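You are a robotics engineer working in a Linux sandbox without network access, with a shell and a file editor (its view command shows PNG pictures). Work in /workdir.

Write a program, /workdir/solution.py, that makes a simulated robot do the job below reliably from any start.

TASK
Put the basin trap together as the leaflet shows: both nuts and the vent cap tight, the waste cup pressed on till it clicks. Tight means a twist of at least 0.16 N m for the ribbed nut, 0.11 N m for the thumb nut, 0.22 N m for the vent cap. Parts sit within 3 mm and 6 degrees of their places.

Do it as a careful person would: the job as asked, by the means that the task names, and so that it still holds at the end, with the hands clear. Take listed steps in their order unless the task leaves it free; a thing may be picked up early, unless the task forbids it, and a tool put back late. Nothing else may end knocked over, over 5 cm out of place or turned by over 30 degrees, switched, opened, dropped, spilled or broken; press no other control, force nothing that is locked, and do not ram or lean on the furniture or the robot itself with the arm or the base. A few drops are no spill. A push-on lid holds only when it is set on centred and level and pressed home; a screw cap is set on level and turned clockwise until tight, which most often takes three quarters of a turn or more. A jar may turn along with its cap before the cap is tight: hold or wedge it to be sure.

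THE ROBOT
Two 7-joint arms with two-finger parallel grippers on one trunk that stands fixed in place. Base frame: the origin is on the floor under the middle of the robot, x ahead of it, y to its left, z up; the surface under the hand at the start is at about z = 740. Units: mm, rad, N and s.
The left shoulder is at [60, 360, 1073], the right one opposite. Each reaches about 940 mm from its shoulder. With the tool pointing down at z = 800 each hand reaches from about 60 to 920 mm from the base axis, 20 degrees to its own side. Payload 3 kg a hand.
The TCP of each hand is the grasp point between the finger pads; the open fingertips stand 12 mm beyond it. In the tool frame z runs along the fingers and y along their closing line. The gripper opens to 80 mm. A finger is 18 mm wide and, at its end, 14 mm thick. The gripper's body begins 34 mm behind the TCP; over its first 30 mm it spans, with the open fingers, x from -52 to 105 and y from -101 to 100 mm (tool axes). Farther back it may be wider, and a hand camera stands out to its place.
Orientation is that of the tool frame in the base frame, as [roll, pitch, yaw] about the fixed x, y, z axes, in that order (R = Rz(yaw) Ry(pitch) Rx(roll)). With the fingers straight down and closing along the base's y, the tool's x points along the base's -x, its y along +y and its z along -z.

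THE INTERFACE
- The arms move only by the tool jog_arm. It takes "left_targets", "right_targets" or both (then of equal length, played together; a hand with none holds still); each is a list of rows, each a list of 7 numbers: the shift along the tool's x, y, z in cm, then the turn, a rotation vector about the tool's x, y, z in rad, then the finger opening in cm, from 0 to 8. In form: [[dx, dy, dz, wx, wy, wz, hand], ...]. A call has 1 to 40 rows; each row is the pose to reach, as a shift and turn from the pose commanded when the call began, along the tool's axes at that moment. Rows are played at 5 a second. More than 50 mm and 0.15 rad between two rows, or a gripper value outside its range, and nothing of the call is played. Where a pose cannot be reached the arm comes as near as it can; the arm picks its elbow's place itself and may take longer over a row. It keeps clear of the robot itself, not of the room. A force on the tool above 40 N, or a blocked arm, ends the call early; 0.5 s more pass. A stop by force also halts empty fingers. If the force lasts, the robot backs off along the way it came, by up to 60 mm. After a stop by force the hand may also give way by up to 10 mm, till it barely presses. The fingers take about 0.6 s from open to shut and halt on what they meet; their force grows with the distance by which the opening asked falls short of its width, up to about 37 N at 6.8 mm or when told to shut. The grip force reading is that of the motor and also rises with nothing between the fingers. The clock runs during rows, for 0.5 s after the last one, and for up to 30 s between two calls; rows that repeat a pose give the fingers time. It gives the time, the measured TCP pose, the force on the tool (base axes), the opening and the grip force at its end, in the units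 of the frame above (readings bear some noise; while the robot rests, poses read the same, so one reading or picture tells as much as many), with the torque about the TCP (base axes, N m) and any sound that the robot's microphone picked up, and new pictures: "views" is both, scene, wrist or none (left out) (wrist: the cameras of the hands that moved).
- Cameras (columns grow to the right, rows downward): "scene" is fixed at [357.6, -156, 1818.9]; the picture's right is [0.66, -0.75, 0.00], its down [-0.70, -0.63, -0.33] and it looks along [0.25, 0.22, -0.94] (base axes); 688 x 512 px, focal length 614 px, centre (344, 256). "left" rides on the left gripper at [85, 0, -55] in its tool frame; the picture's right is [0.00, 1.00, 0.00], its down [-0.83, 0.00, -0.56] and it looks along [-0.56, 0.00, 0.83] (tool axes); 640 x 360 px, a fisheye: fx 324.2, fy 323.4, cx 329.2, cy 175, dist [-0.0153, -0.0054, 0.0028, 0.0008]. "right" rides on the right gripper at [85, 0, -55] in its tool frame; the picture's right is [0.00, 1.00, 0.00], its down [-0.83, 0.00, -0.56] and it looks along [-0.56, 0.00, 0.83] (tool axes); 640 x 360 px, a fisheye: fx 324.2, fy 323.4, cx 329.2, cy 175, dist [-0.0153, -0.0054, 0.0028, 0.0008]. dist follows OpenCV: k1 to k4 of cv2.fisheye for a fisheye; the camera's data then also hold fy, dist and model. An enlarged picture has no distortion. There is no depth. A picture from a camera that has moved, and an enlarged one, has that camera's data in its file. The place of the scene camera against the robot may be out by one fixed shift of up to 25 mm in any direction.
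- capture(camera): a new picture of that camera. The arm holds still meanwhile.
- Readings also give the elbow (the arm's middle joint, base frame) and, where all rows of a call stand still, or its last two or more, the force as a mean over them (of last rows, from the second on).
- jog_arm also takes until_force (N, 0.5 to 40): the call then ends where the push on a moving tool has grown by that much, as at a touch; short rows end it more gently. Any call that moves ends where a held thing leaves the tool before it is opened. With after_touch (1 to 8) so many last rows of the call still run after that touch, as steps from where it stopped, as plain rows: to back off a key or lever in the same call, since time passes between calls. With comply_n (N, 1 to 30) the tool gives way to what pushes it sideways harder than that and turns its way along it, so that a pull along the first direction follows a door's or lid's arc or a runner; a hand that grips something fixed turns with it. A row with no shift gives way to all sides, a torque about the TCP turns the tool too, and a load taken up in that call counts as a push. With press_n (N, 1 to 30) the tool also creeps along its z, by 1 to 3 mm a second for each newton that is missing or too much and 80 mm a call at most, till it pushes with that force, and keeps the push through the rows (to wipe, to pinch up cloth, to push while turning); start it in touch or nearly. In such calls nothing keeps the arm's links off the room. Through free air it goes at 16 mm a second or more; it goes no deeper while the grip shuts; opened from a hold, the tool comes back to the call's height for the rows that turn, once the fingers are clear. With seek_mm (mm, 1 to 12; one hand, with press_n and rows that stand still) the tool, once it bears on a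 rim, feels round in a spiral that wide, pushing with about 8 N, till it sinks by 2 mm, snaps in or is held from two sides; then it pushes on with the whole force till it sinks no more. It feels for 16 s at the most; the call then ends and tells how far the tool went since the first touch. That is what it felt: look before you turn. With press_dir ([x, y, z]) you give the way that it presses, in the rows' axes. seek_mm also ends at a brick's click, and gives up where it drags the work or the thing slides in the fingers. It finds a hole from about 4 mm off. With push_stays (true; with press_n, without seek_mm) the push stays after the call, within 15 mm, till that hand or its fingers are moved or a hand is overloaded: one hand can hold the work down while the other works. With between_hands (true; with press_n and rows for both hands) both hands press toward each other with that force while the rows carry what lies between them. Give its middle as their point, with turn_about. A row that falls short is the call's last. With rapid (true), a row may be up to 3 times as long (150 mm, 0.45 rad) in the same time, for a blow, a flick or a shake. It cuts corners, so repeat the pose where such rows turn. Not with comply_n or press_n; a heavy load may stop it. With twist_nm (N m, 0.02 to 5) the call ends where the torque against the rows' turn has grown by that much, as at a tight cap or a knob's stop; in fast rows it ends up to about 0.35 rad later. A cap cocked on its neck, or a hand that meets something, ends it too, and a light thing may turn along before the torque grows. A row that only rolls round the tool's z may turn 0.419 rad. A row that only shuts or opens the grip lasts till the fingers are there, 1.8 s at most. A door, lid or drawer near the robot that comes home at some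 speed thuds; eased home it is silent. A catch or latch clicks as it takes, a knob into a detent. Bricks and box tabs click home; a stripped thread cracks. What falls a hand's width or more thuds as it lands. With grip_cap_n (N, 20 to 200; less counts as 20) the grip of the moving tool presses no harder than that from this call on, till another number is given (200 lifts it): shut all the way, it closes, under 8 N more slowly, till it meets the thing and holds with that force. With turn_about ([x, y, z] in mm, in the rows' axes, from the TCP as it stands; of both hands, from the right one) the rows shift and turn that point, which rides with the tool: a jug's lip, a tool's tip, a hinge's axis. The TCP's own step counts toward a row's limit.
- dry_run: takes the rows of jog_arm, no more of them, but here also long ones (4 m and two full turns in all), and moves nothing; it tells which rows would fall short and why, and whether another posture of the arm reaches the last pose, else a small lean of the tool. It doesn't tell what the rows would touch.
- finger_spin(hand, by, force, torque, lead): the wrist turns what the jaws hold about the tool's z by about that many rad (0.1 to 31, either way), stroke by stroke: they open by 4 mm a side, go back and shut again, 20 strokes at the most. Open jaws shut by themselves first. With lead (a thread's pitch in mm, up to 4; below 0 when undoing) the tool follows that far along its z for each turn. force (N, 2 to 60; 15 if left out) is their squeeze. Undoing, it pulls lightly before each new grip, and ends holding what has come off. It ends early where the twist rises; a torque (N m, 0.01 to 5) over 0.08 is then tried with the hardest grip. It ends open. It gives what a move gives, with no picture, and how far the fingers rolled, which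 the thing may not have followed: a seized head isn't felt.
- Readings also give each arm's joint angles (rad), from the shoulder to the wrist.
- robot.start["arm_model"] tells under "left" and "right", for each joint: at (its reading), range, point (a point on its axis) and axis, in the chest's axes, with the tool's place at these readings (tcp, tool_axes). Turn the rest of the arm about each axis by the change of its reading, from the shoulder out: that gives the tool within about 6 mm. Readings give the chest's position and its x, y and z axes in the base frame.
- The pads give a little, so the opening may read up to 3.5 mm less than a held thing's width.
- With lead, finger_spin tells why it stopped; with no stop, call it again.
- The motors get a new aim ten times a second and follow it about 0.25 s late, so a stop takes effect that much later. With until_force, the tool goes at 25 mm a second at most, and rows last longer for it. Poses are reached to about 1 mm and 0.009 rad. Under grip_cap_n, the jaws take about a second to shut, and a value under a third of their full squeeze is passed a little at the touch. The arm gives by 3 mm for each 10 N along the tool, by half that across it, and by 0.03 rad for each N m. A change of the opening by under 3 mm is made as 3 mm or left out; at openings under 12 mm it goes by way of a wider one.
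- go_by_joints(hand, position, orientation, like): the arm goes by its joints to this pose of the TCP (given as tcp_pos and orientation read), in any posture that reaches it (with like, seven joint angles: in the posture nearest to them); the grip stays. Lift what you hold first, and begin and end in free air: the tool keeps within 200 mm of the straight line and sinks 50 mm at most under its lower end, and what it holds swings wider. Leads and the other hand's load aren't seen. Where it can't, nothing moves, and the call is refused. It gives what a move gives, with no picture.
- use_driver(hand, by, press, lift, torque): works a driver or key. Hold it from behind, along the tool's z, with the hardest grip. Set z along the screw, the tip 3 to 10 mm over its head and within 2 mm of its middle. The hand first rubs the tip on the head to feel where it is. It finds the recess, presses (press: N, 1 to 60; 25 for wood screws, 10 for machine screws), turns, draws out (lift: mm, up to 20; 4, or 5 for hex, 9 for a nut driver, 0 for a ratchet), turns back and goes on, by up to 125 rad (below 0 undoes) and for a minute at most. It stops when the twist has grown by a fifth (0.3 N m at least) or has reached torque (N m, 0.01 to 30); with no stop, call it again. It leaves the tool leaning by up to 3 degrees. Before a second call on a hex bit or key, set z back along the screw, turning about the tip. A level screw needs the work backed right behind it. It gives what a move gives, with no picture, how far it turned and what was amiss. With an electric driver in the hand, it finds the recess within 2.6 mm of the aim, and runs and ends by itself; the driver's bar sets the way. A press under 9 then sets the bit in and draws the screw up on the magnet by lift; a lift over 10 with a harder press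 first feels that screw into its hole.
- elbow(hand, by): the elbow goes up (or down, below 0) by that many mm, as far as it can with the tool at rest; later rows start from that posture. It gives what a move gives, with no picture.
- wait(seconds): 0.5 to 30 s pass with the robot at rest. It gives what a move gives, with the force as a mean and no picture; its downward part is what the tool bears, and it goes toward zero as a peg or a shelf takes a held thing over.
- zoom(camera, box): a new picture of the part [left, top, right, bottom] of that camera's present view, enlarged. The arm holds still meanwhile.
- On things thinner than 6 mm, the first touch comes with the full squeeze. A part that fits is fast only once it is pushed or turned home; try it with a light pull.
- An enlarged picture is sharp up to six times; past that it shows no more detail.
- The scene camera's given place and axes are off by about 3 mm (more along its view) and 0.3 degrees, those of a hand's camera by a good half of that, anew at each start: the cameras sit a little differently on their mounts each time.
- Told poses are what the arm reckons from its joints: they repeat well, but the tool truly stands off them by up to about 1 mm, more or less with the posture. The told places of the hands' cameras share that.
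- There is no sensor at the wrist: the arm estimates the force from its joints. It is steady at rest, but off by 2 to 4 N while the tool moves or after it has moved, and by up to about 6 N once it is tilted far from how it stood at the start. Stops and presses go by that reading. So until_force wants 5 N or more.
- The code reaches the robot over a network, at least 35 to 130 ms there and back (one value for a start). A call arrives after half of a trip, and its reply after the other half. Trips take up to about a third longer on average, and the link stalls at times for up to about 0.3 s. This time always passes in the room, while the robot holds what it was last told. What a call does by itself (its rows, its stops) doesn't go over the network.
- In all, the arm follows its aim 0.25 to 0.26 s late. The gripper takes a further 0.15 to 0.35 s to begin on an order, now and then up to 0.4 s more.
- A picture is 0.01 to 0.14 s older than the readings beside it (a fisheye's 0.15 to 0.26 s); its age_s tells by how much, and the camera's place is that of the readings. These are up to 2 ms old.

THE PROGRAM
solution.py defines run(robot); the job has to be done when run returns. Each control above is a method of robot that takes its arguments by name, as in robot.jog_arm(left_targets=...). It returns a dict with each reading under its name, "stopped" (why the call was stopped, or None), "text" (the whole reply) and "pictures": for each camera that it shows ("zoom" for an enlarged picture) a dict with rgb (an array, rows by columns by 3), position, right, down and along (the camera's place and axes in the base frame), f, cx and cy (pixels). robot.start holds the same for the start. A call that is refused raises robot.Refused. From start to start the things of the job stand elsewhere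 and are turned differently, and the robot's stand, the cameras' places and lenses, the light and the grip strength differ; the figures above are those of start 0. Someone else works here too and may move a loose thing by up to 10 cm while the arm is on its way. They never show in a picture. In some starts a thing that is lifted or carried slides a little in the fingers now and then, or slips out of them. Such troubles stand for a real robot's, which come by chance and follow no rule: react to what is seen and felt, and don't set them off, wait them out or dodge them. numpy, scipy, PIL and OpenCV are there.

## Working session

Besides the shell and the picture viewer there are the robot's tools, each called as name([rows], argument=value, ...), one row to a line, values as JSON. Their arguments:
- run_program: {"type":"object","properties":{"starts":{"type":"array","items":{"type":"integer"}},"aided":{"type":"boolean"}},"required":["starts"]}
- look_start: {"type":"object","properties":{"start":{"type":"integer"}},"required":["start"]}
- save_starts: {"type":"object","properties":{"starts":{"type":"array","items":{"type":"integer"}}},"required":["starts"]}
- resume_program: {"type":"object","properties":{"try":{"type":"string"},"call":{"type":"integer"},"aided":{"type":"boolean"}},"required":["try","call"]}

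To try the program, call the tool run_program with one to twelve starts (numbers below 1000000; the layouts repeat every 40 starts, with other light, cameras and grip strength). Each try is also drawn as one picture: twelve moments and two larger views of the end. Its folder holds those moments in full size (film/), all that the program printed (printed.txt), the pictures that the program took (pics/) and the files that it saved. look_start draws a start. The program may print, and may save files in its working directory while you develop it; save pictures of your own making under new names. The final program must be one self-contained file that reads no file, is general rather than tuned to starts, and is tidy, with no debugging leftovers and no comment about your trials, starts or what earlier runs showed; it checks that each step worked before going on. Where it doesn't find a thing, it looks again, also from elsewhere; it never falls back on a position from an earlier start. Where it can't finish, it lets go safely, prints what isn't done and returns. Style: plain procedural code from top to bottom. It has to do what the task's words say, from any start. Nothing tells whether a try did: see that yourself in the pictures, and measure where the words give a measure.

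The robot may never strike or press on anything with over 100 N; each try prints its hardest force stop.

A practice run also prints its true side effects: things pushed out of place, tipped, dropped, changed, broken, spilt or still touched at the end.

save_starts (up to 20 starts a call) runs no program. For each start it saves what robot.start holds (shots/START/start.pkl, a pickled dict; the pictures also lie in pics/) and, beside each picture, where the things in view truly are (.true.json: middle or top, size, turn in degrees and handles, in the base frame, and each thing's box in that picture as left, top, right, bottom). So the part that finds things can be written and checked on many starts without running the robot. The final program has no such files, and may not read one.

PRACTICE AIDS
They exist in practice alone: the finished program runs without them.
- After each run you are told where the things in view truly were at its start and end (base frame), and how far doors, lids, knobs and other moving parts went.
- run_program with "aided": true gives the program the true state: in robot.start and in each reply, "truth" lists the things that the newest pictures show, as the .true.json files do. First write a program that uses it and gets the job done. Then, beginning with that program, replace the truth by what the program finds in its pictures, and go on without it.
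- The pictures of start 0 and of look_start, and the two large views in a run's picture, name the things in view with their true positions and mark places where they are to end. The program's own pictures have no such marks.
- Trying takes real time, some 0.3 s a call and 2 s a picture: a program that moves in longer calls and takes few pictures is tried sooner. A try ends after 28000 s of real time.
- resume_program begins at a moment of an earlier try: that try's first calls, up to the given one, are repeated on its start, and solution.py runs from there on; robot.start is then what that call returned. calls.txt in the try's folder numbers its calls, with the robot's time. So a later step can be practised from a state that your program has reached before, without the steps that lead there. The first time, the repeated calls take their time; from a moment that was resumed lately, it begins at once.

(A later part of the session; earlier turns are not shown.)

```bash
cd /workdir; python3 - <<'E'
from PIL import Image, ImageDraw
import glob
names=['154_zoom','164_left','166_left','168_left','171_zoom','173_zoom','184_zoom','188_left','194_zoom','200_zoom','216_zoom','220_zoom']
W,H=480,300
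im=Image.new('RGB',(W*3,H*4))
for i,n in enumerate(names):
    a=Image.open(f'runs/094_start805/pics/{n}.png').convert('RGB'); a.thumbnail((W,H))
    ImageDraw.Draw(a).text((4,4),n,fill=(255,255,0))
    im.paste(a,((i%3)*W,(i//3)*H))
im.save('data/m805.png')
E
cat src/65_search.py src/70_take.py
```

```text
# ---------------------------------------------------------------- looking for a part that has gone astray

def forget(name):
    """Notes that a part isn't where it was thought to be, and gives the trouble to raise."""
    foot, axis = PARTS.pop(name)
    LAST_SEEN[name] = middle_of(name, foot, axis)
    return Trouble(f'the {TITLE[name]} is not where it should be')


def look_alikes(name, fit, eye):
    """The two poses of a ring that show much the same outline from one place."""
    middle = middle_of(name, fit.foot, fit.axis)
    sight = unit(eye - middle)
    return [(middle - axis * HEIGHT[name] / 2, axis) for axis in (fit.axis, 2 * sight * (sight @ fit.axis) - fit.axis)]


def best_fit(picture, hand, name, fits):
    """Of these fits to a hand's picture, the best that lies on its edges, has the part's colour and is over the table."""
    for fit in sorted(fits, key=lambda fit: -fit.support):
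        if (fit.share > 0.72 and hull_points(name, fit.foot, fit.axis)[:, 2].min() > TABLE - 5
                and colour_share(picture, ARMS[hand]['table tint'], name, fit) > 0.35):
            return fit


def examine(robot, hand, name, guesses):
    """The fit that a close picture bears out best, starting from these guesses at a part's foot and axis; None if none.

    A loose part may lean on something, so in the end it is also tried at tilts at which it would not rest alone."""
    picture = close_up(robot, hand, np.vstack([hull_points(name, *guess) for guess in guesses]), 12)
    fits = [fit_part(picture, name, foot, axis, 8, 5, tilt, -99, stack_under(name, foot))
            for foot, axis in guesses for tilt in ((0, 0.3) if level(axis) else (0.3,))]
    loose = not on_neck(name, guesses[0][0])
    if loose and name in RINGS:
        fits += [fit_part(picture, name, foot, axis, 5, 12, 0.2, -99, stack_under(name, foot))
                 for foot, axis in look_alikes(name, max(fits, key=lambda fit: fit.support), picture['position'])]
    if loose and not best_fit(picture, hand, name, fits):
        middle = middle_of(name, *guesses[0]) + UP * 4
        axes = [leaning(tilt, 2 * np.pi * k / count) for tilt, count in ((0.6, 6), (1.15, 9), (2, 9), (2.55, 6))
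                for k in range(count)]
        fits = [fit_part(picture, name, middle - axis * HEIGHT[name] / 2, axis, 8, 10, 0.3, -99) for axis in axes]
        fits = [fit for fit in fits if fit.support > 15]
    return best_fit(picture, hand, name, fits)


def found(name, fit):
    foot, axis = fit.foot, fit.axis
    if name in RINGS and axis[2] < 0:
        foot, axis = foot + axis * HEIGHT[name], -axis
    PARTS[name] = foot, axis
    LAST_SEEN.pop(name)


def find_on_neck(robot, name):
    """Looks for a part on its neck, from where it belongs up to where it may have caught."""
    step = STEPS[name]
    rim = PARTS[step.neck][0]
    guesses = [(rim + UP * z, UP) for z in np.arange(step.home, max(step.set_on, step.home) + 12, 8)]
    if name in RINGS:
        tilt, off, low = (0.15, 10, 0) if name == 'gasket' else (0.45, 1, 5)
        for towards in np.radians(np.arange(0, 360, 45)):
            guesses.append((rim + UP * (step.set_on - low) + off * leaning(np.pi / 2, towards), leaning(tilt, towards)))
    for pose in viewpoints(name, rim + UP * step.set_on).values():
        travel(robot, pose.hand, pose.at, pose.axes, 80)
        fit = examine(robot, pose.hand, name, guesses)
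        if fit:
            return fit


def best_view(name, foot, axis):
    """The pose from which a hand sees most of a loose part, from as near and as straight above as may be; or None."""
    points, field, poses = hull_points(name, foot, axis), heights(PARTS), []
    top = np.r_[middle_of(name, foot, axis)[:2], points[:, 2].max()]
    for hand in ARMS:
        for rise, lean in [(rise, lean) for lean in (0, 0.35, 0.7) for rise in (45, 85, 125, 165)]:
            frames = np.array([tool_axes(easy_yaw(hand, top) + yaw, lean) for yaw in np.linspace(-2.2, 2.2, 23)])
            ats = top - rise * frames[..., 2]
            merits = ease(hand, ats, frames, tool_points(80), field, TABLE, -20)
            gains = 30 * share_in_view(hand, ats, frames, points, field) + (165 - rise) / 10 + 30 * (0.7 - lean)
            poses += [Pose(hand, *choice) for choice in zip(ats, frames, np.where(merits < 0, -1, merits + gains))]
    return easiest(poses)


def find_on_table(robot, name, spots):
    """Looks for a part, standing or fallen, in wide views of these spots, and then closely where it seems to be."""
    views = look_at(robot, spots)
    note_parts(views)
    PARTS.pop(name, None)
    for poses in likely_poses(views, name)[:3]:
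        guesses = [(foot, axis) for k, (foot, axis, fit) in enumerate(poses) if k < 3 or level(axis)]
        guesses += [(laid(name, middle_of(name, foot, axis), -axis), -axis) for foot, axis in guesses if not level(axis)]
        pose = best_view(name, *guesses[0])
        if pose:
            travel(robot, pose.hand, pose.at, pose.axes, 80)
            fit = examine(robot, pose.hand, name, guesses)
            if fit:
                rests = laid(name, middle_of(name, fit.foot, fit.axis), fit.axis)
                return fit._replace(foot=rests) if abs(rests[2] - fit.foot[2]) < 3 else fit


def search(robot, name):
    """Looks for a part where it was last seen, then all over the table, each time from other places."""
    x, y = place = LAST_SEEN[name][:2]
    shift = CHANCE.uniform(-70, 70, 2)
    PARTS.pop(name, None)
    at_neck = np.linalg.norm(place - PARTS[STEPS[name].neck][0][:2]) < 60 and all(n in MOUNTED for n in steps_before(name))
    fit = (at_neck and find_on_neck(robot, name)
           or find_on_table(robot, name, [(x - 70, y - 70), (x - 70, y + 70), (x + 110, y)])
           or find_on_table(robot, name, table_spots(shift[0] + [-120, 110], shift[1] + [-500, -170, 170, 500])))
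    if not fit:
        raise Trouble(f'the {TITLE[name]} is not to be seen')
    found(name, fit)


# ---------------------------------------------------------------- taking and putting down

LEANS = np.linspace(-1.5, 0.8, 24)


def wall_span(name):
    """From where to where, as radii, a pair of flat pads holds a ring's wall."""
    return np.sqrt(BORE[name] ** 2 - 64), RADIUS[name]


def grip_width(name, axis, closing):
    """How wide a part, or a ring's wall, is between pads that close along this line."""
    if name in RINGS or upright(name, axis):
        return GRIP[name][1]
    skew = abs(axis @ closing)
    square = np.sqrt(1.0001 - skew ** 2)
    return min(2 * RADIUS[name] * square + HEIGHT[name] * skew, (2 * RADIUS[name] + 24 * skew) / square)


def open_for(name, axis=UP, closing=None):
    """How far the jaws stand open to go round a part or a ring's wall."""
    if name in RINGS:
        return np.ptp(wall_span(name)) + (9 if upright(name, axis) else 14)
    return min(grip_width(name, axis, closing) + (15 if upright(name, axis) else 22), 80)


def on_neck(name, foot):
    rim = PARTS[STEPS[name].neck][0]
    return np.linalg.norm((foot - rim)[:2]) < 25 and foot[2] > rim[2] - 45


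def neck_and_parts(name):
    """The neck of a part and all parts that go on it."""
    return [STEPS[name].neck] + [other for other in STEPS if STEPS[other].neck == STEPS[name].neck]


def grip_place(name, foot, axis, axes, aside=0.0, lift=0.0, high=True):
    """Where the tool holds a part when it has these axes.

    A tilted ring is taken at its higher or its lower side, and deeper if it stands on its edge;
    where it has caught on a neck, the fingertips stay over that."""
    pointing, closing, stands, caught = axes[:, 2], axes[:, 1], upright(name, axis), on_neck(name, foot)
    up = axis if stands and name not in RINGS else UP
    lowest = FINGERTIP * -(pointing @ up) + 9 * np.linalg.norm(np.cross(pointing, up))
    if name in RINGS:
        side = closing if (stands or closing[:2] @ axis[:2] < 0) == high else -closing
        foot = foot + unit(side - axis * (side @ axis)) * np.mean(wall_span(name)) + 5 * side * (not (high or stands))
    if stands:
        shift = aside * axes[:, 0] - 4 * pointing
        return foot + axis * GRIP[name][0] + up * (lowest + lift - shift @ up) + shift
    if name in RINGS:
        at = foot - pointing * (GRIP[name][0] + FINGERTIP - 3 * on_edge(name, axis)) + aside * axes[:, 0]
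        return at + UP * caught * max(PARTS[STEPS[name].neck][0][2] + STEPS[name].set_on + 2.5 + lowest - at[2], 0)
    at, z = foot + axis * WAIST[name] - 3 * pointing + aside * axes[:, 0], hull_points(name, foot, axis)[:, 2]
    return np.r_[at[:2], max(at[2], z.min() + 1.5 + lift + lowest, z.max() - 30)]


def surroundings(name, foot, axis, parts):
    """The heights of what may be in the way of a grip on a part, and the level that it lies on.

    Low things that the part leans on are made a little smaller, since the fingers have to come close to them."""
    if on_neck(name, foot):
        field = heights(parts, neck_and_parts(name))
        return np.where(field < PARTS[STEPS[name].neck][0][2] + 1, np.float32(TABLE), field), TABLE
    field = heights(parts, [name])
    if name in RINGS or upright(name, axis):
        under_it = (np.linalg.norm(GRID - foot[:2], axis=-1) < RADIUS[name] + 3) & (field < TABLE + 18)
        field = np.where(under_it, np.maximum(-widened(-field, 12) - 4, TABLE), field)
    lowest = hull_points(name, foot, axis)[:, 2].min()
    return field, ground(foot) if lowest > ground(foot) - 3 else lowest


def grips(hand, name, foot, axis, parts, leans, shift=(0, 0), skew=0.0, high=True):
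    """The choices of gripping a part that lies among these other parts: so many mm aside and higher than is best;
    from all round, or so far askew of the way in which the part is tilted."""
    yaws, stands = easy_yaw(hand, foot) + np.linspace(-2.5, 2.5, 51 if len(leans) == 1 else 31), upright(name, axis)
    all_round = stands or not on_its_side(axis) or (name in RINGS and not (on_neck(name, foot) or skew))
    if not all_round:
        yaws = np.arctan2(axis[1], axis[0]) + np.array([0, np.pi]) + (skew or np.pi / 2 * (name in RINGS))
    frames = np.array([tool_axes(yaw, lean) for lean in leans for yaw in yaws])
    if grip_width(name, axis, frames[0][:, 1]) > 70:
        return []
    if name in RINGS and all_round and high and not stands:
        frames = np.vstack([swing(UP, unit(axis * share + UP * (1 - share))) @ frames for share in np.linspace(0, 1, 5)])
    elif name not in RINGS and stands:
        frames = swing(UP, axis) @ frames
    ats = np.array([grip_place(name, foot, axis, axes, *shift, high) for axes in frames])
    field, floor = surroundings(name, foot, axis, parts)
    merits = ease(hand, ats, frames, tool_points(open_for(name, axis, frames[0][:, 1]) + 4), field, floor)
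    merits -= 6 * (1 - share_in_view(hand, ats + UP * 30, frames, hull_points(name, foot, axis)[::7], field))
    merits -= abs(shift[0]) / 2 + min(shift[1] / 2, 3)
    merits -= 15 * (1 + frames[..., 2] @ axis) if name in RINGS else 4 * np.abs(frames[:, 2, 0])
    for at, closing in MISSED:
        merits -= 5 * (np.linalg.norm(ats - at, axis=1) < 15) * (np.abs(frames[..., 1] @ closing) > 0.8)
    fits = ((hull_points(name, foot, axis) - ats[:, None]) @ frames)[..., 2].min(1) > 2.5 - PALM
    if on_edge(name, axis):
        fits &= np.abs(frames[..., 1] @ axis) < 0.8
    return [Pose(hand, *choice) for choice in zip(ats[fits], frames[fits], merits[fits])]


def any_grips(name, parts):
    """All grips that the hands can get on a part when the parts lie as given; the easiest come last."""
    (foot, axis), few = parts[name], (-0.6, -0.4, -0.2, 0, 0.2, 0.4)
    if on_neck(name, foot):
        ways = [([0], (0, 0))]
    elif name in RINGS:
        ways = [(few + (-0.8, 0.6, 0.8), (0, 0), 0, high) for high in (True, False)]
        ways += [(LEANS, (aside, 0), skew) for aside in (-6, 0, 6) for skew in (-0.02, 0.02) if tilt_of(axis) > 0.5]
    elif upright(name, axis):
        ways = [(LEANS, (0, 0)), *[(few + (-0.1, 0.1), (aside, 4)) for aside in (-6, -3, 0, 3, 6)]]
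    else:
        tall = np.ptp(hull_points(name, foot, axis)[:, 2]) > 30
        ways = [(LEANS, (0, 0)), ([0], (-6, 0)), ([0], (6, 0))] + [([0], (0, 12))] * int(tall)
        ways += [(few, (0, 0), skew) for skew in np.radians(range(-75, 91, 15)) if skew and on_its_side(axis)]
    choices = [grip for hand in ARMS for way in ways for grip in grips(hand, name, foot, axis, parts, *way)]
    return sorted((grip for grip in choices if grip.ease >= 0), key=lambda grip: grip.ease)


def over_neck(hand, name, parts, side=1):
    """The choices of holding a part where it is set on. A ring is held at this side of it, tipped at first and then level.

    An arm is stretched to its last few millimetres only where the other one would be, too."""
    rim, field = PARTS[STEPS[name].neck][0], heights(parts, neck_and_parts(name))
    at = rim + UP * (STEPS[name].set_on + GRIP[name][0] + FINGERTIP + 8 * (name in RINGS))
    spare = min(max(within_reach(each, at, tool_axes(0))[1] for each in ARMS) - 6, 7)
    if name not in RINGS:
        return poses_over(hand, at, tool_points(open_for(name)), field, rim[2], spare)
    aside = side * np.mean(wall_span(name))
    poses = poses_over(hand, at, tool_points(40), field, rim[2], spare, aside)
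    frames = np.array([pose.axes for pose in poses]) @ turn([-side * HOOK[name], 0, 0])
    tipped = ease(hand, at + aside * frames[..., 1], frames, tool_points(40), field, rim[2], spare)
    return [pose._replace(ease=min(pose.ease, other)) for pose, other in zip(poses, tipped)]


def straight_grip(name, foot, axis, parts):
    """The easiest grip from straight above by a hand that also gets to the part's neck, if the part can be set on so."""
    options = []
    for hand in ARMS:
        there = easiest(over_neck(hand, name, parts))
        if there and (upright(name, axis) or name in RINGS):
            options += [grip._replace(ease=min(grip.ease, there.ease) + 0.3 * max(grip.ease, there.ease))
                        for grip in grips(hand, name, foot, axis, parts, [0])
                        if grip.ease >= 0 and grip.axes[:, 2] @ axis < -0.92]
    return easiest(options)


def hold_of(name, foot, axis, at, axes):
    """How a part would sit in the tool, and its rims as they lie when it is taken. The pads mostly turn a ring square."""
    holds = {'name': name, 'foot': (foot - at) @ axes, 'axis': axis @ axes, 'width': grip_width(name, axis, axes[:, 1]),
             'as taken': (hull_points(name, foot, axis) - at) @ axes}
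    if name in RINGS and not upright(name, axis):
        holds['foot'] = np.array([0, np.copysign(np.mean(wall_span(name)), holds['foot'][1]), FINGERTIP + GRIP[name][0]])
        holds['axis'] = unit(holds['axis'] * [1, 0, 1] - 0.05 * UP)
    return holds


def aim_at(robot, name, grip):
    """Looks at a part from over a grip, and gives the grip as it suits the part's true place."""
    foot, axis = PARTS[name]
    fit = measure(robot, grip.hand, name, foot, axis, sideways=9, depth=4.5, tilt=0 if level(axis) else 0.2, above=-99)
    if fit.share < 0.62:
        raise forget(name)
    yaw = turn(UP * (np.arctan2(*fit.axis[1::-1]) - np.arctan2(*axis[1::-1])) * on_its_side(axis))
    middle, eye = middle_of(name, foot, axis), hand_camera(grip.hand)['position']
    sight = middle_of(name, fit.foot, fit.axis) - eye
    seen = eye + sight * (middle[2] - eye[2]) / sight[2]
    PARTS[name] = seen + yaw @ (foot - middle), yaw @ axis
    return grip._replace(at=seen + yaw @ (grip.at - middle), axes=yaw @ grip.axes)


def take(robot, name, grip):
    """Grips a part and lifts it. The hand comes from above, but along its fingers into a ring that stands on its edge."""
    hand, arm, axis = grip.hand, ARMS[grip.hand], PARTS[name][1]
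    over = max(hull_points(name, *PARTS[name])[:, 2].max() + FINGERTIP + 18 - grip.at[2], 25)
    opening, back = open_for(name, axis, grip.axes[:, 1]), -grip.axes[:, 2] if on_edge(name, axis) else UP
    aside = 15 * back * [1, 1, 0]
    travel(robot, hand, grip.at + aside + UP * over, grip.axes, opening)
    _, at, axes, _ = aim_at(robot, name, grip)
    move(robot, hand, at + aside + UP * (over - 12), axes, rest=1)
    if on_edge(name, axis):
        move(robot, hand, at + 15 * back, axes, step=5, until_force=6)
    if name in RINGS:
        stopped = move(robot, hand, at - 5 * back, axes, step=4, until_force=5)
        touched = (arm['at'] - at) @ back + GRIP[name][0] if stopped else 0
        at = at + back * touched
        clear = touched < 3.5 and not move(robot, hand, at, axes, rest=2)
    else:
        move(robot, hand, at, axes, step=5, rest=2, until_force=8)
        clear = arm['at'][2] < at[2] + 2.5
    if clear:
        move(robot, hand, at, axes, 0, rest=4, grip_cap_n=20 if name in RINGS else 200)
    gripped = abs(arm['width'] - GRIP[name][1]) < 2.6 if name in RINGS or upright(name, axis) else arm['width'] > 4
    if not (clear and gripped):
        move(robot, hand, opening=opening, rest=3)
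        move(robot, hand, at + UP * over, axes, step=8)
        MISSED.append((at, axes[:, 1]))
        raise forget(name)
    arm['holds'] = dict(hold_of(name, *PARTS.pop(name), arm['at'], arm['axes']), width=arm['width'])
    if move(robot, hand, at + UP * 25, axes, step=8, until_force=15 if on_neck(name, at) else None):
        LAST_SEEN[name] = at
        let_go(robot, hand, over)
        raise Trouble(f'the {TITLE[name]} is stuck')


def check_load(robot, hand):
    """Measures how a part sits in the fingers."""
    arm, holds = ARMS[hand], ARMS[hand]['holds']
    for reach, tilt in ((3, 0.12), (10, 0.5)):
        fit = measure(robot, hand, holds['name'], *load_pose(hand), sideways=reach, depth=reach, tilt=tilt)
        if fit.share > 0.65:
            holds.update(foot=(fit.foot - arm['at']) @ arm['axes'], axis=fit.axis @ arm['axes'])
            return
    raise Trouble(f"the {TITLE[holds['name']]} is not to be made out in the fingers")


def loosen(robot, hand):
    """Opens the jaws by only as much as frees a thin ring, and rubs it off the inner finger, where it may cling.

    On a neck the hand goes from side to side for that, on the table down."""
    arm = ARMS[hand]
    at, axes, foot = arm['aim'], arm['axes'], load_pose(hand)[0]
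    name, arm['holds'] = arm['holds']['name'], None
    move(robot, hand, at, axes, GRIP[name][1] + 3.6, rest=6)
    if on_neck(name, foot):
        follow(robot, hand, [(at + axes[:, 0] * 1.3 * side, axes) for side in (1, 1, -1, -1, 1, 1, -1, -1, 0)])
    else:
        move(robot, hand, at - UP * 6, axes, step=2, until_force=6)


def let_go(robot, hand, rise):
    """Opens the jaws a little and draws the hand up by so many mm. A finger inside the gasket keeps off the cup's stud."""
    arm, holds = ARMS[hand], ARMS[hand]['holds']
    at, axes, name = arm['at'], arm['axes'], holds and holds['name']
    if HOOK.get(name):
        loosen(robot, hand)
    arm['holds'] = None
    move(robot, hand, at, axes, RELEASE.get(name, arm['width'] + 13), rest=6)
    if name == 'gasket':
        at = at - axes[:, 1] * np.sign(holds['foot'][1])
        move(robot, hand, at, axes)
    move(robot, hand, at + UP * rise, axes, step=8)


def room_on_table(field):
    """For each cell, how far it is to the table's edge or to anything that stands on it."""
    table = cv2.morphologyEx(BARE.astype(np.uint8), cv2.MORPH_CLOSE, np.ones((25, 25), np.uint8)) > 0
    free = table & (field <= TABLE)
    return cv2.distanceTransform(np.pad(free, 1).astype(np.uint8), cv2.DIST_L2, 3)[1:-1, 1:-1] * CELL


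def free_spots(name, near):
    """Places on the bare table with room for a part and the fingers round it; the nearest and handiest come first."""
    room_round = room_on_table(heights(PARTS, [name]))[::10, ::10]
    wide = room_round > RADIUS[name] + 40
    spots, rim = GRID[::10, ::10][wide], PARTS[STEPS[name].neck][0]
    cost = (np.linalg.norm(spots - near[:2], axis=1) + 2 * np.linalg.norm(spots - rim[:2] + [150, 0], axis=1)
            - 3 * np.minimum(room_round[wide], 110))
    return [np.r_[spot, TABLE] for spot in spots[np.argsort(cost)]]


def landing(holds, lean):
    """For a held part that is put down at this lean: the height of the tool over the table, and how badly it turns out."""
    name, axes = holds['name'], tool_axes(0, lean)
    part = (hull_points(name, holds['foot'], holds['axis']) @ axes[2]).min()
    height = max(-part, FINGERTIP * np.cos(lean) + 9 * abs(np.sin(lean)) + 1, 6 - (HAND @ axes[2]).min())
    tilt = round(np.degrees(tilt_of(axes @ holds['axis'])))
    rests = RESTS[name][np.clip([tilt, tilt - 8, tilt + 8], 0, 180)]
    return height, 30 * rests.max() + 12 * abs(np.radians(tilt) - rests[0]) + 1.5 * (height + part) + abs(lean)


def stand(hand, holds, spot, lean):
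    """The best pose at this lean in which a hand puts a part on a spot.

    A part that stays on its side is laid with its top toward the robot, where the hand can lean furthest over it."""
    frames = np.array([tool_axes(easy_yaw(hand, spot) + yaw, lean) for yaw in np.linspace(-2.4, 2.4, 17)])
    ats = spot + UP * landing(holds, lean)[0] - frames @ middle_of(holds['name'], holds['foot'], holds['axis']) * [1, 1, 0]
    merits = ease(hand, ats + UP, frames, tool_points(holds['width'] + 15, holds), heights(PARTS, [holds['name']]), TABLE)
    merits += (merits >= 0) * 8 * (1 - (frames @ holds['axis'])[:, 0])
    return easiest(Pose(hand, *choice) for choice in zip(ats, frames, merits))


def put_down(robot, down):
    """Puts the part that a hand holds on the table."""
    arm, name = ARMS[down.hand], ARMS[down.hand]['holds']['name']
    travel(robot, down.hand, down.at + UP * 20, down.axes)
    move(robot, down.hand, down.at - UP * 5, down.axes, step=4, until_force=6)
    foot, axis = load_pose(down.hand)
    let_go(robot, down.hand, max(hull_points(name, foot, axis)[:, 2].max() + 30 - arm['at'][2], 25))
    PARTS[name] = np.r_[foot[:2], TABLE], UP
    if tilt_of(axis) > 0.3:
        LAST_SEEN[name] = middle_of(name, foot, axis)


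def way_to_shove(name, parts):
    """A pose behind a fallen part's end, and the stroke from there that slides it to where it can be gripped; or None."""
    (foot, axis), field = parts[name], heights(parts, [name])
    middle, yaw, half = middle_of(name, foot, axis), np.arctan2(axis[1], axis[0]), HEIGHT[name] / 2
    frames = np.array([tool_axes(yaw + side * np.pi / 2, lean) for side in (-1, 1) for lean in np.arange(-3, 4) / 5] * 3)
    under = np.r_[middle[:2], TABLE + 3] + UP * (FINGERTIP * -frames[:, 2, 2:] + 9 * np.abs(frames[:, 2, :1]))
    under += np.repeat([0, -0.7, 0.7], 14)[:, None] * RADIUS[name] * leaning(np.pi / 2, yaw + np.pi / 2)
    for length in range(40, 281, 40) if on_its_side(axis) and name not in RINGS else ():
        for way in (leaning(np.pi / 2, yaw), -leaning(np.pi / 2, yaw)):
            ats, steps = under - way * (half + 32), np.arange(0, length + 1, 20)[:, None] * way
            there = (grip for hand in ARMS for grip in grips(hand, name, foot + way * (length - 25), axis, parts, LEANS))
            if room_on_table(field)[cells_of(middle + half * way + steps)].min() > 5 and easiest(there):
                merits = {hand: np.min([ease(hand, ats + step, frames, tool_points(0), field, TABLE) for step in steps], 0)
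                          for hand in ARMS}
                pose = easiest(Pose(hand, *choice) for hand in ARMS for choice in zip(ats, frames, merits[hand]))
                if pose:
                    return pose, steps[-1]


def shove(robot, name):
    """Slides a fallen part lengthwise with the back of a finger. Tells whether a way to do so was found."""
    way = way_to_shove(name, PARTS)
    if way:
        (hand, at, axes, _), stroke = way
        travel(robot, hand, at + UP * 20, axes, 0)
        if not move(robot, hand, at, axes, step=5, until_force=8):
            move(robot, hand, at + stroke, axes, step=4, until_force=10)
        PARTS[name] = PARTS[name][0] + (ARMS[hand]['at'] - at) * [1, 1, 0], PARTS[name][1]
        LAST_SEEN[name] = middle_of(name, *PARTS[name])
        move(robot, hand, ARMS[hand]['at'] + 10 * (UP - unit(stroke)), axes, step=5)
    return bool(way)


def push_leaflet(robot, place):
    """Makes room at a place just before the leaflet: slides the nearer end of it back a little, but only once."""
    middle, yaw = FIXTURES['leaflet']
    x, y, _ = (place - middle) @ turn(UP * yaw)
    if 'leaflet' in PUSHED or x < -230 or abs(y) > 280:
        return False
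    ways = [(placed('leaflet', [-118, np.copysign(end, y), 40]), tool_axes(yaw + skew, lean))
            for end in (190, 170) for skew in (-0.5, 0, 0.5) for lean in (0.2, 0.35, 0.5)]
    (ats, frames), push, poses = (np.array(column) for column in zip(*ways)), turn(UP * yaw) @ [78, 0, 0], []
    for hand in ARMS:
        before = ease(hand, ats, frames, tool_points(0), heights(PARTS), TABLE)
        after = ease(hand, ats + push, frames, tool_points(0), heights(PARTS, ['leaflet']), TABLE)
        poses += [Pose(hand, *choice) for choice in zip(ats, frames, np.minimum(before, after))]
    pose = easiest(poses)
    if not pose:
        return False
    travel(robot, pose.hand, pose.at, pose.axes, 0)
    PUSHED.append('leaflet')
    move(robot, pose.hand, pose.at + push, pose.axes, step=4, until_force=12)
    move(robot, pose.hand, pose.at, pose.axes, step=10)
    views = look_at(robot, placed('leaflet', [(-96, -170, 0), (-96, 170, 0)])[:, :2].tolist())
    FIXTURES['leaflet'] = find_fixture(views, 'leaflet', np.linalg.norm(GRID - middle[:2], axis=-1) < 60)[:2]
    return True


def ways_to_bring(name):
    """Grips on a part, each with a lean at which to put it down, and what that costs; the cheapest come first."""
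    best = {(grip.hand, *np.round(PARTS[name][1] @ grip.axes, 2)): grip for grip in any_grips(name, PARTS)}
    ways = []
    for grip in best.values():
        holds = hold_of(name, *PARTS[name], grip.at, grip.axes)
        askew = abs(holds['axis'][1])
        leans = LEANS if askew < 0.1 else [-np.arcsin(grip.axes[2, 0])]
        for cost, lean in sorted((landing(holds, lean)[1], lean) for lean in leans)[:2]:
            ways.append((cost + 8 * askew - grip.ease / 2, grip, holds, lean))
    return sorted(ways, key=lambda way: way[0])


def cost_of_next_round(name, spot, axis):
    """How badly the next round turns out at best, for a part that is let go on this spot with this axis."""
    axis = leaning(RESTS[name][round(np.degrees(tilt_of(axis)))], np.arctan2(axis[1], axis[0]))
    if name in RINGS or not on_its_side(axis):
        return 0
    foot = laid(name, spot, axis)
    choices = [grip for hand in ARMS for grip in grips(hand, name, foot, axis, PARTS, LEANS[::2]) if grip.ease >= 0]
    holds = [hold_of(name, foot, axis, grip.at, grip.axes) for grip in choices]
    return min((landing(hold, lean)[1] for hold in holds for lean in LEANS[::3]), default=80)


def bring(robot, name, later):
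    """Puts a part more upright if it has fallen, and on a spot where it can be taken from straight above,
    also once the parts stand as in later. Tells whether a way to do so was found."""
    ways, plans = ways_to_bring(name), []
    handy = (spot for spot in free_spots(name, PARTS[name][0])[:60] if straight_grip(name, spot, UP, later))
    spots = [spot for _, spot in zip(range(8), handy)] if ways else []
    for cost, grip, holds, lean in ways[:60]:
        for k, spot in enumerate(spots):
            down = stand(grip.hand, holds, spot, lean)
            if down:
                more = cost_of_next_round(name, spot, down.axes @ holds['axis'])
                plans.append((cost + k - down.ease / 2 + more / 2, grip, spot, lean, down))
        if len(plans) > (0 if upright(name, PARTS[name][1]) else 60):
            break
    if plans:
        cost, grip, spot, lean, down = min(plans, key=lambda plan: plan[0])
        take(robot, name, grip)
        put_down(robot, stand(grip.hand, ARMS[grip.hand]['holds'], spot, lean) or down)
    return bool(plans)


def make_room(robot, name):
    """Moves a part that no hand can grip, or else a neighbour that is in the way, or the leaflet. Tells whether it did."""
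    middle, rest = middle_of(name, *PARTS[name]), dict(PARTS)
    if shove(robot, name):
        return True
    gaps = {other: np.linalg.norm(PARTS[other][0] - middle) for other in STEPS
            if other in PARTS and other not in (name, *MOUNTED)}
    for other in sorted((other for other in gaps if gaps[other] < 140 + HEIGHT[name]), key=gaps.get):
        del rest[other]
        if (any_grips(name, rest) or way_to_shove(name, rest)) and bring(robot, other, PARTS):
            return True
    return push_leaflet(robot, middle)


def get_at(robot, name, later):
    """The grip on a part from straight above that is open once the parts stand as in later.

    A part that has fallen or stands badly is first put right."""
    for _ in range(7):
        if name in LAST_SEEN:
            search(robot, name)
        grip = straight_grip(name, *PARTS[name], {**PARTS, **later})
        if grip:
            return grip
        if not (bring(robot, name, {**PARTS, **later}) or make_room(robot, name)):
            LAST_SEEN[name] = middle_of(name, *PARTS[name])
            break
    raise Trouble(f'no hand gets at the {TITLE[name]}')
```

View /workdir/data/m805.png

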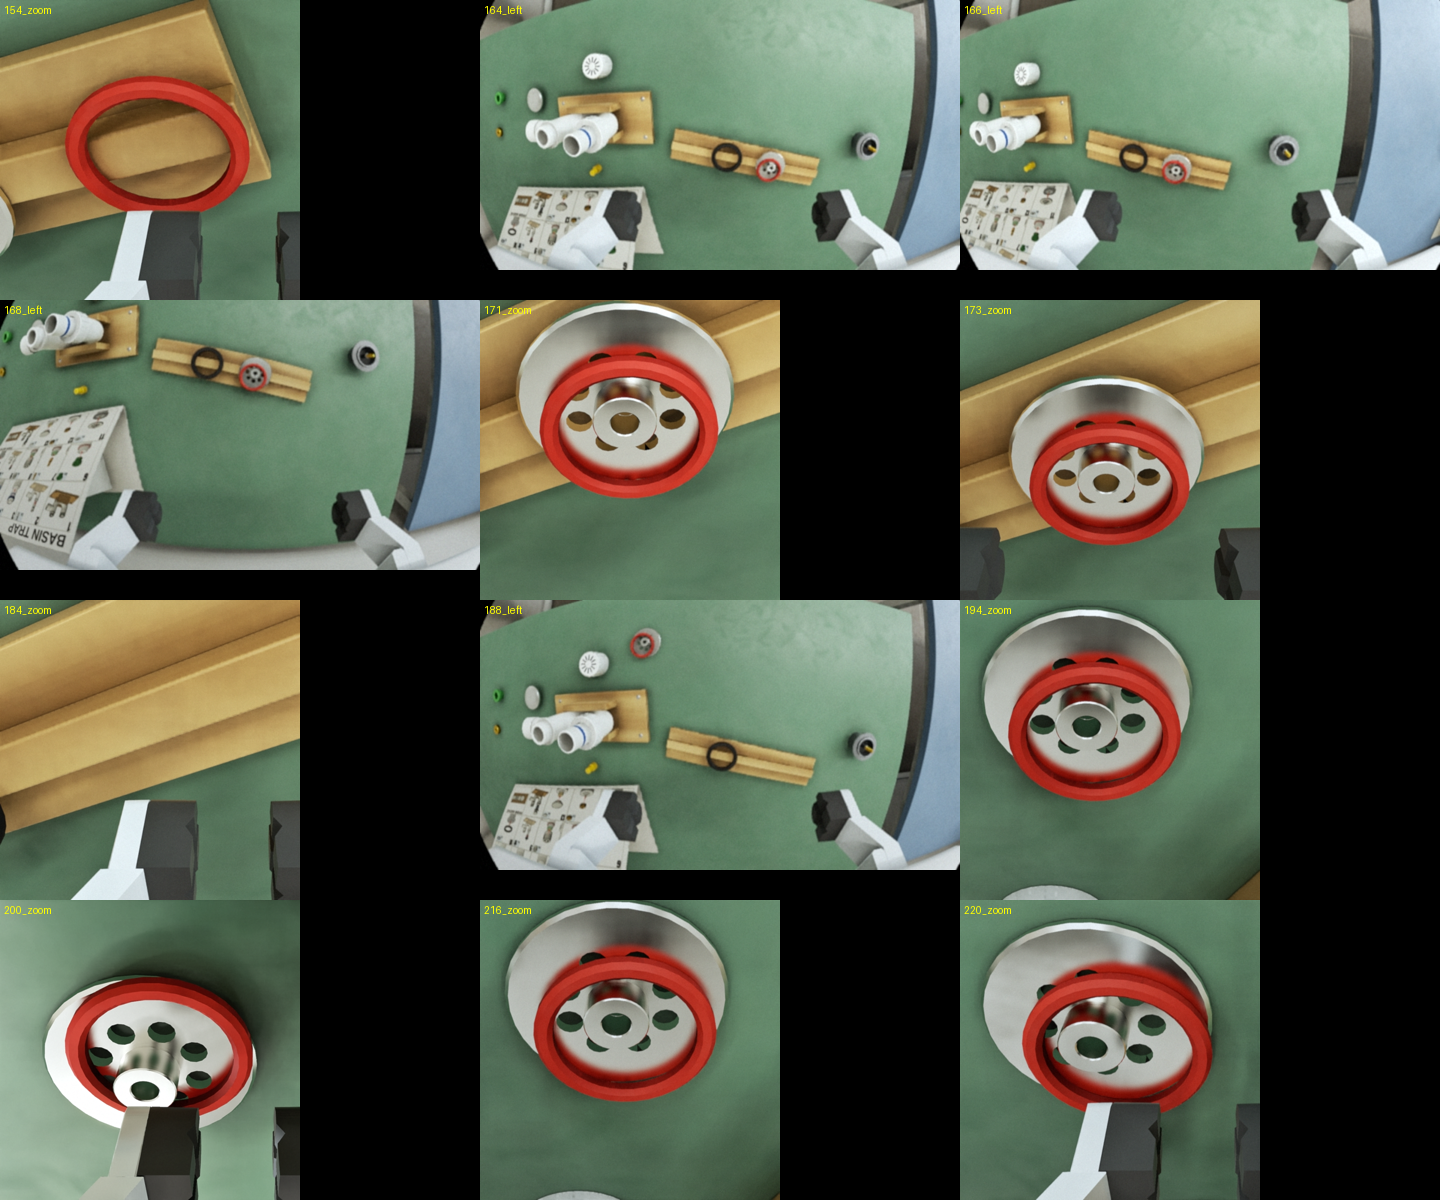

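```bash
cd /workdir; cat src/80_mount.py; cat dev/x_edge.py; cat dev/mk.sh
```

```text
# ---------------------------------------------------------------- putting together

def home_of(name):
    return PARTS[STEPS[name].neck][0] + UP * STEPS[name].home


def sits(name):
    """Tells whether a part is on its neck as far as the hand brings it. The gasket need only lie round the stud."""
    (foot, axis), step = PARTS[name], STEPS[name]
    off, tilt = foot - PARTS[step.neck][0], tilt_of(axis)
    if name == 'gasket':
        return np.hypot(*off[:2]) < BORE[name]
    low = off[2] + RADIUS[name] * np.sin(tilt) < step.set_on + 3
    return np.hypot(*off[:2]) < 4.5 and (tilt < 0.3 or name in RINGS) and low


def set_on(robot, hand, name):
    """Lowers the part that a hand holds onto its neck, as far as it goes without force, and lets go of it."""
    arm, step, hook = ARMS[hand], STEPS[name], HOOK.get(name, 0)
    rim, guide = PARTS[step.neck][0], PARTS[step.guide][0]
    aim = np.r_[guide[:2], rim[2] + step.clear]
    axes = max(over_neck(hand, name, PARTS, -np.sign(arm['holds']['foot'][1])), key=lambda pose: pose.ease).axes
    far = unit(axes @ arm['holds']['foot'] * [1, 1, 0]) * (hook > 0)
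    wanted = unit(UP + far * hook)
    axes = swing(axes @ arm['holds']['axis'], wanted) @ axes
    travel(robot, hand, aim + UP * 40 - axes @ arm['holds']['foot'], axes)
    for nudge in ((0, 0, 0), (0, 0, 0), (1.2, 0, 0), (-1.2, 0, 0), (0, 1.2, 0), (0, -1.2, 0)):
        check_load(robot, hand)
        if angle_between(load_pose(hand)[1], wanted) > 0.04:
            axes = swing(load_pose(hand)[1], wanted) @ arm['axes']
            if tilt_of(-axes[:, 2]) > 0.35:
                raise Trouble(f'the {TITLE[name]} has tipped in the fingers')
            move(robot, hand, aim + UP * 40 - axes @ arm['holds']['foot'], axes, rest=3)
        fit = measure(robot, hand, step.guide, guide, depth=0.3, above=HEIGHT[step.guide] - 25)
        if fit.share > 0.65:
            aim[:2] = fit.foot[:2]
        at = aim + axes @ (nudge - arm['holds']['foot'])
        move(robot, hand, at + UP * (3 + 20 * hook) + 2 * far, axes, step=10, rest=2)
        if hook:
            move(robot, hand, at + UP * 0.3 + 2 * far, axes, step=2, rest=1)
            move(robot, hand, at + UP * 0.3 - 0.5 * far, axes, rest=1)
        move(robot, hand, at + UP * (step.set_on - step.clear - 2) - 0.5 * far, axes, step=4, until_force=6)
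        if load_pose(hand)[0][2] < rim[2] + step.set_on + 1.8:
            break
        move(robot, hand, at + UP * 40, axes, step=10, rest=3)
    else:
        raise Trouble(f'the {TITLE[name]} does not go on')
    if hook:
        back, tip = swing(wanted, unit(UP + far * hook / 4)), arm['at'] + axes[:, 2] * FINGERTIP + 3 * far
        move(robot, hand, tip + back @ (arm['at'] - tip) - UP * 0.5, back @ axes, rest=1)
    if name in ('nut', 'cap'):
        spin(robot, hand, name, 3, lead=THREADS[name][1])
    let_go(robot, hand, 35)
    PARTS[name] = np.r_[aim[:2], rim[2] + step.set_on], UP


def press_down(robot, hand, name, yaw, opening, face, force):
    """Presses with both fingertips on a part's face, which lies so far over its foot."""
    step = STEPS[name]
    at = np.r_[PARTS[step.guide][0][:2], home_of(name)[2] + face + FINGERTIP]
    over, axes = at + UP * (step.clear - step.home + HEIGHT[name] - face + 8), tool_axes(easy_yaw(hand, at) + yaw)
    travel(robot, hand, over, axes)
    move(robot, hand, over, axes, opening, rest=4)
    move(robot, hand, at - UP * (1 + 0.6 * force), axes, step=3, until_force=force)
    move(robot, hand, over, axes, step=10)


def centre_gasket(robot, hand):
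    """Closes the jaws round the cup's flange from two directions, which brings the gasket to the middle.

    If it hangs far over the flange, it is first taken lightly by its outside and lifted there."""
    foot, axis = PARTS['gasket']
    at = np.r_[PARTS['cup'][0][:2], home_of('gasket')[2] + FINGERTIP - 2]
    off = (middle_of('gasket', foot, axis) - at) * [1, 1, 0]
    yaw = (np.arctan2(off[1], off[0]) - easy_yaw(hand, at) + np.pi / 2) % np.pi - np.pi / 2
    axes, aside = tool_axes(easy_yaw(hand, at) + yaw), at + 4.5 * unit(off)
    travel(robot, hand, aside + off + UP * 45, axes, 80)
    if np.linalg.norm(off) > 7 and not move(robot, hand, aside + off, axes, step=5, rest=2, until_force=6):
        move(robot, hand, opening=2 * RADIUS['gasket'] - 4, rest=6, grip_cap_n=20)
        if not move(robot, hand, aside + UP * 12, axes, step=6, rest=1, until_force=8):
            move(robot, hand, aside + UP * 4, axes, step=2, until_force=6)
        move(robot, hand, opening=80, rest=5)
    for frame in (axes, turn(-UP * np.copysign(np.pi / 2, yaw)) @ axes):
        if not move(robot, hand, at, frame, step=5, rest=1, until_force=8):
            move(robot, hand, at, frame, 2 * RADIUS['gasket'] + 1, rest=7)
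            move(robot, hand, at, frame, 80, rest=4)
    move(robot, hand, ARMS[hand]['at'] + UP * 45, step=10)


def settle_ring(robot, hand, name):
    """Pushes down a ring that has jammed on its neck: from two directions, both slanting to the way it is tilted."""
    foot, axis = PARTS[name]
    first = (np.arctan2(axis[1], axis[0]) + np.pi / 4 - easy_yaw(hand, foot)) % (np.pi / 2)
    if name == 'gasket':
        centre_gasket(robot, hand)
    for yaw in (first - np.pi / 2, first):
        press_down(robot, hand, name, yaw, 2 * BORE[name] + 2, HEIGHT[name], 6)


def nearest_view(name):
    """The pose over a part's place for the hand that is nearer to it, of those that get there."""
    home = home_of(name)
    poses = viewpoints(name, home).values()
    if not poses:
        raise Trouble(f'no hand gets over the place of the {TITLE[name]}')
    return min(poses, key=lambda pose: np.linalg.norm(ARMS[pose.hand]['at'] - home))


def in_place(robot, name):
    """Tells whether a part sits where it belongs, and if so notes it as mounted."""
    home, (hand, at, axes, _) = home_of(name), nearest_view(name)
    travel(robot, hand, at, axes, 80)
    picture = close_up(robot, hand, hull_points(name, home, UP, HEIGHT[name] - 35), 8)
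    fits = [fit_part(picture, name, home, UP, 5, 5, tilt, HEIGHT[name] - 35, stack_under(name, home)) for tilt in (0, 0.15)]
    fit = max(fits, key=lambda fit: fit.support)
    top = home + UP * HEIGHT[name]
    sight = unit(fit.foot + fit.axis * HEIGHT[name] - picture['position'])
    seen = picture['position'] + sight * (top[2] - picture['position'][2]) / sight[2]
    found = fit.share > 0.62 and fit.support > 0 and colour_share(picture, ARMS[hand]['table tint'], name, fit) > 0.3
    good = found and np.linalg.norm(seen - top) < 2.6 and abs(fit.foot[2] - home[2]) < 4 and tilt_of(fit.axis) < 0.07
    if good:
        PARTS[name] = seen - UP * HEIGHT[name], UP
        MOUNTED.append(name)
    return good


def spin(robot, hand, name, by, **lead):
    """Turns a part clockwise by so many rad, or till the twist is well over what counts as tight. Tells whether it is."""
    reply = note(robot.finger_spin(hand=hand, by=by, force=25, torque=THREADS[name][0], **lead))
    ARMS[hand].update(holds=None, opening=max(ARMS[hand]['width'], open_for(name)))
    unwind(robot, hand)
    return 'twist' in (reply['stopped'] or '')


def screw_tight(robot, hand, name):
    """Screws down a part that sits on its thread. The pipe keeps the palm from following the ribbed nut down.

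    A stretched arm feels touches that aren't there, so it has three goes at getting down."""
    arm, foot = ARMS[hand], PARTS[name][0]
    axes = tool_axes(easy_yaw(hand, foot))
    at = grip_place(name, foot, UP, axes) - UP * 8 * (name == 'nut')
    over = np.r_[at[:2], PARTS[STEPS[name].neck][0][2] + max(STEPS[name].clear + 8, STEPS[name].set_on + HEIGHT[name]) + 22]
    travel(robot, hand, over, axes, open_for(name))
    if not all(move(robot, hand, at + UP * 9, axes, step=4, until_force=6) for _ in range(3)):
        move(robot, hand, at, axes, step=1.5, rest=2, until_force=5)
    move(robot, hand, opening=0, rest=4, grip_cap_n=200)
    lead = {} if name == 'nut' else {'lead': THREADS[name][1]}
    tight = abs(arm['width'] - GRIP[name][1]) < 3 and any(spin(robot, hand, name, 20, **lead) for _ in range(9))
    move(robot, hand, opening=max(arm['width'], open_for(name)), rest=3)
    move(robot, hand, over, step=10)
    if not tight:
        raise forget(name)


def side_holds(hand, other):
    """Ways for a hand to come at the waste cup from the side while the other one works over it: path, axes and joints.

    It lies nearly flat, to keep its wrist low. The postures are sought at random, so another call may find more."""
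    cup = PARTS['cup'][0] + UP * 17.5
    frames = np.repeat([tool_axes(yaw, 1.5) for yaw in np.radians(np.arange(-120, 25, 6))], 80, 0)
    low, high = ARMS[hand]['model']['range'].T
    joints = CHANCE.uniform(low + 0.3, high - 0.3, (len(frames), 7))
    over = cup[None] + UP * 55, tool_axes(easy_yaw(other, cup))[None]
    working = arm_points(other, elbow_up(other, *over)[0], np.zeros((0, 3)))[0, ::20] + UP * 30
    field, merit, path = heights(PARTS, neck_and_parts('cup')), 0.63, []
    for back, up in ((6, 0), (70, 0), (70, 90), (70, 180), (70, 250)):
        ats = cup - back * frames[..., 2] + UP * up
        joints, leeway = solve_joints(hand, ats, frames, joints, 0.11)
        kept = room(arm_points(hand, joints, tool_points(60)), field, TABLE)
        merit = np.minimum(merit, np.minimum(leeway, 0.1 + kept / 20 - (kept < 3)))
        if not path:
            links = chain(hand, joints)[0]
            links = links[:, 3:4] + np.linspace(0, 1, 5)[:, None] * (links[:, 4:5] - links[:, 3:4])
            merit = np.minimum(merit, np.linalg.norm(links[:, :, None] - working, axis=3).min((1, 2)) / 150 - 0.8)
            merit = np.minimum(merit, links[:, 0, 1] * np.sign(ARMS[hand]['shoulder'][1]) / 300 - 0.4)
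        good = merit > 0.1
        frames, joints, merit, path = frames[good], joints[good], merit[good], [each[good] for each in path + [ats]]
        if not good.any():
            return []
    near = np.linalg.norm(joints - ARMS[hand]['joints'], axis=1)
    return [([ats[k] for ats in path], frames[k], joints[k]) for k in np.argsort(0.03 * near - merit)[:6]]


def share_out_hands():
    """The hand that is to turn the thumb nut, the one that is to hold the waste cup, and some ways for it to do so."""
    for hand, holder in (('right', 'left'), ('left', 'right')):
        ways = []
        for _ in range(10 if easiest(over_neck(hand, 'thumb', PARTS)) else 0):
            ways += side_holds(holder, hand)
            if len(ways) > 3:
                break
        if ways:
            return hand, holder, ways
    raise Trouble('the waste cup can not be held')


def hold_cup(robot, hand, ways):
    """Takes the waste cup from the side, so that it can't turn."""
    arm = ARMS[hand]
    for path, axes, joints in ways:
        if go_by_joints(robot, hand, path[-1], axes, joints):
            break
    else:
        raise Trouble(f'the {hand} hand finds no way to the waste cup')
    arm['steadies'] = path, axes
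    stopped = move(robot, hand, path[1], axes, 62, step=20, rest=2)
    stopped = stopped or move(robot, hand, path[0], axes, step=5, rest=2, until_force=8)
    if np.linalg.norm(arm['at'] - path[0]) > 3:
        raise Trouble(f'the {hand} hand does not get at the waste cup ({stopped or "out of reach"})')
    move(robot, hand, path[0], axes, 0, rest=5, grip_cap_n=200)
    if abs(arm['width'] - 40) > 3:
        raise Trouble(f'the {hand} hand has no hold on the waste cup')


def pass_beside_cup(robot, hand):
    """The hand that turns the thumb nut comes and goes by its own side of the trap, clear of the arm that holds the cup."""
    at = PARTS['cup'][0] + [-40, np.copysign(220, ARMS[hand]['shoulder'][1]), 190]
    pass_over(robot, hand, at, tool_axes(easy_yaw(hand, at)))


def leave_cup(robot, hand):
    """Lets go of the waste cup, and takes first the other hand away and then this one."""
    arm = ARMS[hand]
    move(robot, hand, opening=62, rest=5)
    pass_beside_cup(robot, other_hand(hand))
    park(robot, other_hand(hand))
    path, axes = arm.pop('steadies')
    move(robot, hand, np.r_[path[1][:2], max(arm['at'][2], path[1][2])], axes, step=10)
    move(robot, hand, path[-1], axes, step=20)
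    if not go_home(robot, hand):
        raise Trouble(f'the {hand} hand finds no way back')


def screw_thumb_nut(robot):
    """The cup and its pipe turn freely, so one hand holds the cup while the other turns the nut."""
    hand, holder, ways = share_out_hands()
    for each in ARMS:
        park(robot, each)
    hold_cup(robot, holder, ways)
    pass_beside_cup(robot, hand)
    screw_tight(robot, hand, 'thumb')
    leave_cup(robot, holder)


def finish(robot, name):
    """Screws or presses home a part that sits on its neck, if it needs that. Tells whether it is then in its place."""
    hand = nearest_view(name).hand
    if name == 'thumb':
        screw_thumb_nut(robot)
    elif name in THREADS:
        screw_tight(robot, hand, name)
    elif name == 'cup':
        for force in (30, 36, 40):
            if not CLICKS:
                press_down(robot, hand, name, 0, 43.5, 39.2, force)
    return (name != 'cup' or CLICKS) and in_place(robot, name)


def mount(robot, name):
    """Does one step of the leaflet, or what is left of it."""
    if name in LAST_SEEN:
        search(robot, name)
    if sits(name):
        if name in RINGS:
            settle_ring(robot, nearest_view(name).hand, name)
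        if finish(robot, name):
            return
        LAST_SEEN[name] = PARTS[name][0]
    grip = get_at(robot, name, {})
    take(robot, name, grip)
    CLICKS.clear()
    set_on(robot, grip.hand, name)
    if not finish(robot, name):
        raise forget(name)


def make_handy(robot, name):
    """Moves a part that could not be taken from straight above once those before it are mounted."""
    get_at(robot, name, {other: (home_of(other), UP) for other in steps_before(name)})


def clear_away(robot):
    """Lets go of the waste cup if it is still held, and puts whatever a hand carries on the table."""
    for hand, arm in ARMS.items():
        if 'steadies' in arm:
            leave_cup(robot, hand)
        if arm['holds']:
            lean = min(LEANS, key=lambda lean: landing(arm['holds'], lean)[1])
            downs = (stand(hand, arm['holds'], spot, lean) for spot in free_spots(arm['holds']['name'], arm['at'])[:60])
            down = next(filter(None, downs), None)
            if not down:
                raise Trouble(f"there is no room to put the {TITLE[arm['holds']['name']]} down")
            put_down(robot, down)


def persist(robot, tries, job, *args):
    """Does a job with empty hands, trying again after a trouble. Tells whether it got done."""
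    for _ in range(tries):
        try:
            clear_away(robot)
            job(robot, *args)
            return True
        except (Trouble, robot.Refused) as trouble:
            print(f'Trouble: {trouble}.')
    return False


def run(robot):
    read_start(robot)
    if (persist(robot, 3, survey) and all(persist(robot, 3, calibrate, hand) for hand in ARMS)
            and persist(robot, 3, measure_necks)):
        for name in STEPS:
            if name not in LAST_SEEN:
                persist(robot, 3, make_handy, name)
        for name in STEPS:
            if not persist(robot, 8, mount, name):
                break
    for hand in ARMS:
        persist(robot, 2, park, hand)
    left = [TITLE[name] for name in STEPS if name not in MOUNTED]
    print('Not mounted: ' + ', '.join(left) if left else 'The trap is put together.')
# practice harness: rings are propped steeply against other parts and taken up again
_rng=np.random.default_rng()
def fetch(robot,name):
    grip=get_at(robot,name,{}); take(robot,name,grip); hand=grip.hand; arm=ARMS[hand]
    move(robot,hand,arm['at']+UP*30,rest=3); check_load(robot,hand)
def prop(robot,name):
    hand=next(h for h in ARMS if ARMS[h]['holds']); arm=ARMS[hand]; H=arm['holds']; opts=[]
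    for other in _rng.permutation(['cap','cup','pipe','nut','cap','seat']):
        if other not in PARTS or other in LAST_SEEN: continue
        tilt=_rng.uniform(1.15,1.4); c=PARTS[other][0]; field=heights(PARTS,[other])
        for yaw in _rng.permutation(easy_yaw(hand,c)+np.linspace(-2.4,2.4,25)):
            axes=tool_axes(yaw,-tilt); a=axes@H['axis']; h=unit(a*[1,1,0])
            pts=(SKIN[name].reshape(-1,3)@swing(UP,a).T); z=TABLE+1-pts[:,2].min()
            for d in np.arange(5,70,0.5):
                foot=np.r_[(c+h*d)[:2],z]; q=foot+pts-c
                rr=np.interp(q[:,2],[0,HEIGHT[other],HEIGHT[other]+1],[RADIUS[other],RADIUS[other],0]) if other!='cup' else np.where(q[:,2]<35,20.4,np.where(q[:,2]<40,28.3,np.where(q[:,2]<45,20.4,3)))
                if (np.hypot(q[:,0],q[:,1])>rr+1.5).all(): break
            at=foot-axes@H['foot']
            e=ease(hand,np.array([at,at-30*axes[:,2],at+UP*70]),np.array([axes]*3),tool_points(20),field,TABLE).min()
            if e>=0 and field[cells_of(foot+pts)].max()<=TABLE: opts=[other,at,axes,foot,tilt]; break
        if opts: break
    if not opts: raise Trouble('no place')
    other,at,axes,foot,tilt=opts
    travel(robot,hand,at+UP*70-10*axes[:,2],axes); move(robot,hand,at-10*axes[:,2]+UP*3,axes,step=8); move(robot,hand,at,axes,step=3,rest=2)
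    arm['holds']=None; move(robot,hand,opening=10,rest=5); move(robot,hand,opening=16,rest=5); move(robot,hand,at-25*axes[:,2],axes,step=3); move(robot,hand,arm['at']+UP*90)
    LAST_SEEN[name]=foot; _log('DROPPED',name,'on',other,foot,'tilt %.0f'%np.degrees(tilt))
def run(robot):
    read_start(robot)
    if persist(robot,3,survey) and persist(robot,3,calibrate,'left') and persist(robot,3,calibrate,'right'):
        for name in _rng.permutation(RINGS).tolist():
            if not persist(robot,2,fetch,name): continue
            try: prop(robot,name)
            except Trouble as t: _log('no prop',t); continue
            n=_c[0]; open('state_%d.pkl'%n,'wb').write(_state()); ok=persist(robot,5,fetch,name); t=_T.get(name,(0,{}))
            _log('RESULT',name,ok,'calls',_c[0]-n,t[1].get('centre'),t[1].get('tilt'))
    persist(robot,2,park,'left')
#!/bin/bash
# dev build: src + logging (+ extra file given as argument); 'final' = src only
cd /workdir
if [ "$1" = final ]; then cat src/*.py > solution.py; else cat src/*.py $1 dev/log.py > solution.py; fi
python3 -m py_compile solution.py && python3 dev/lint.py
```

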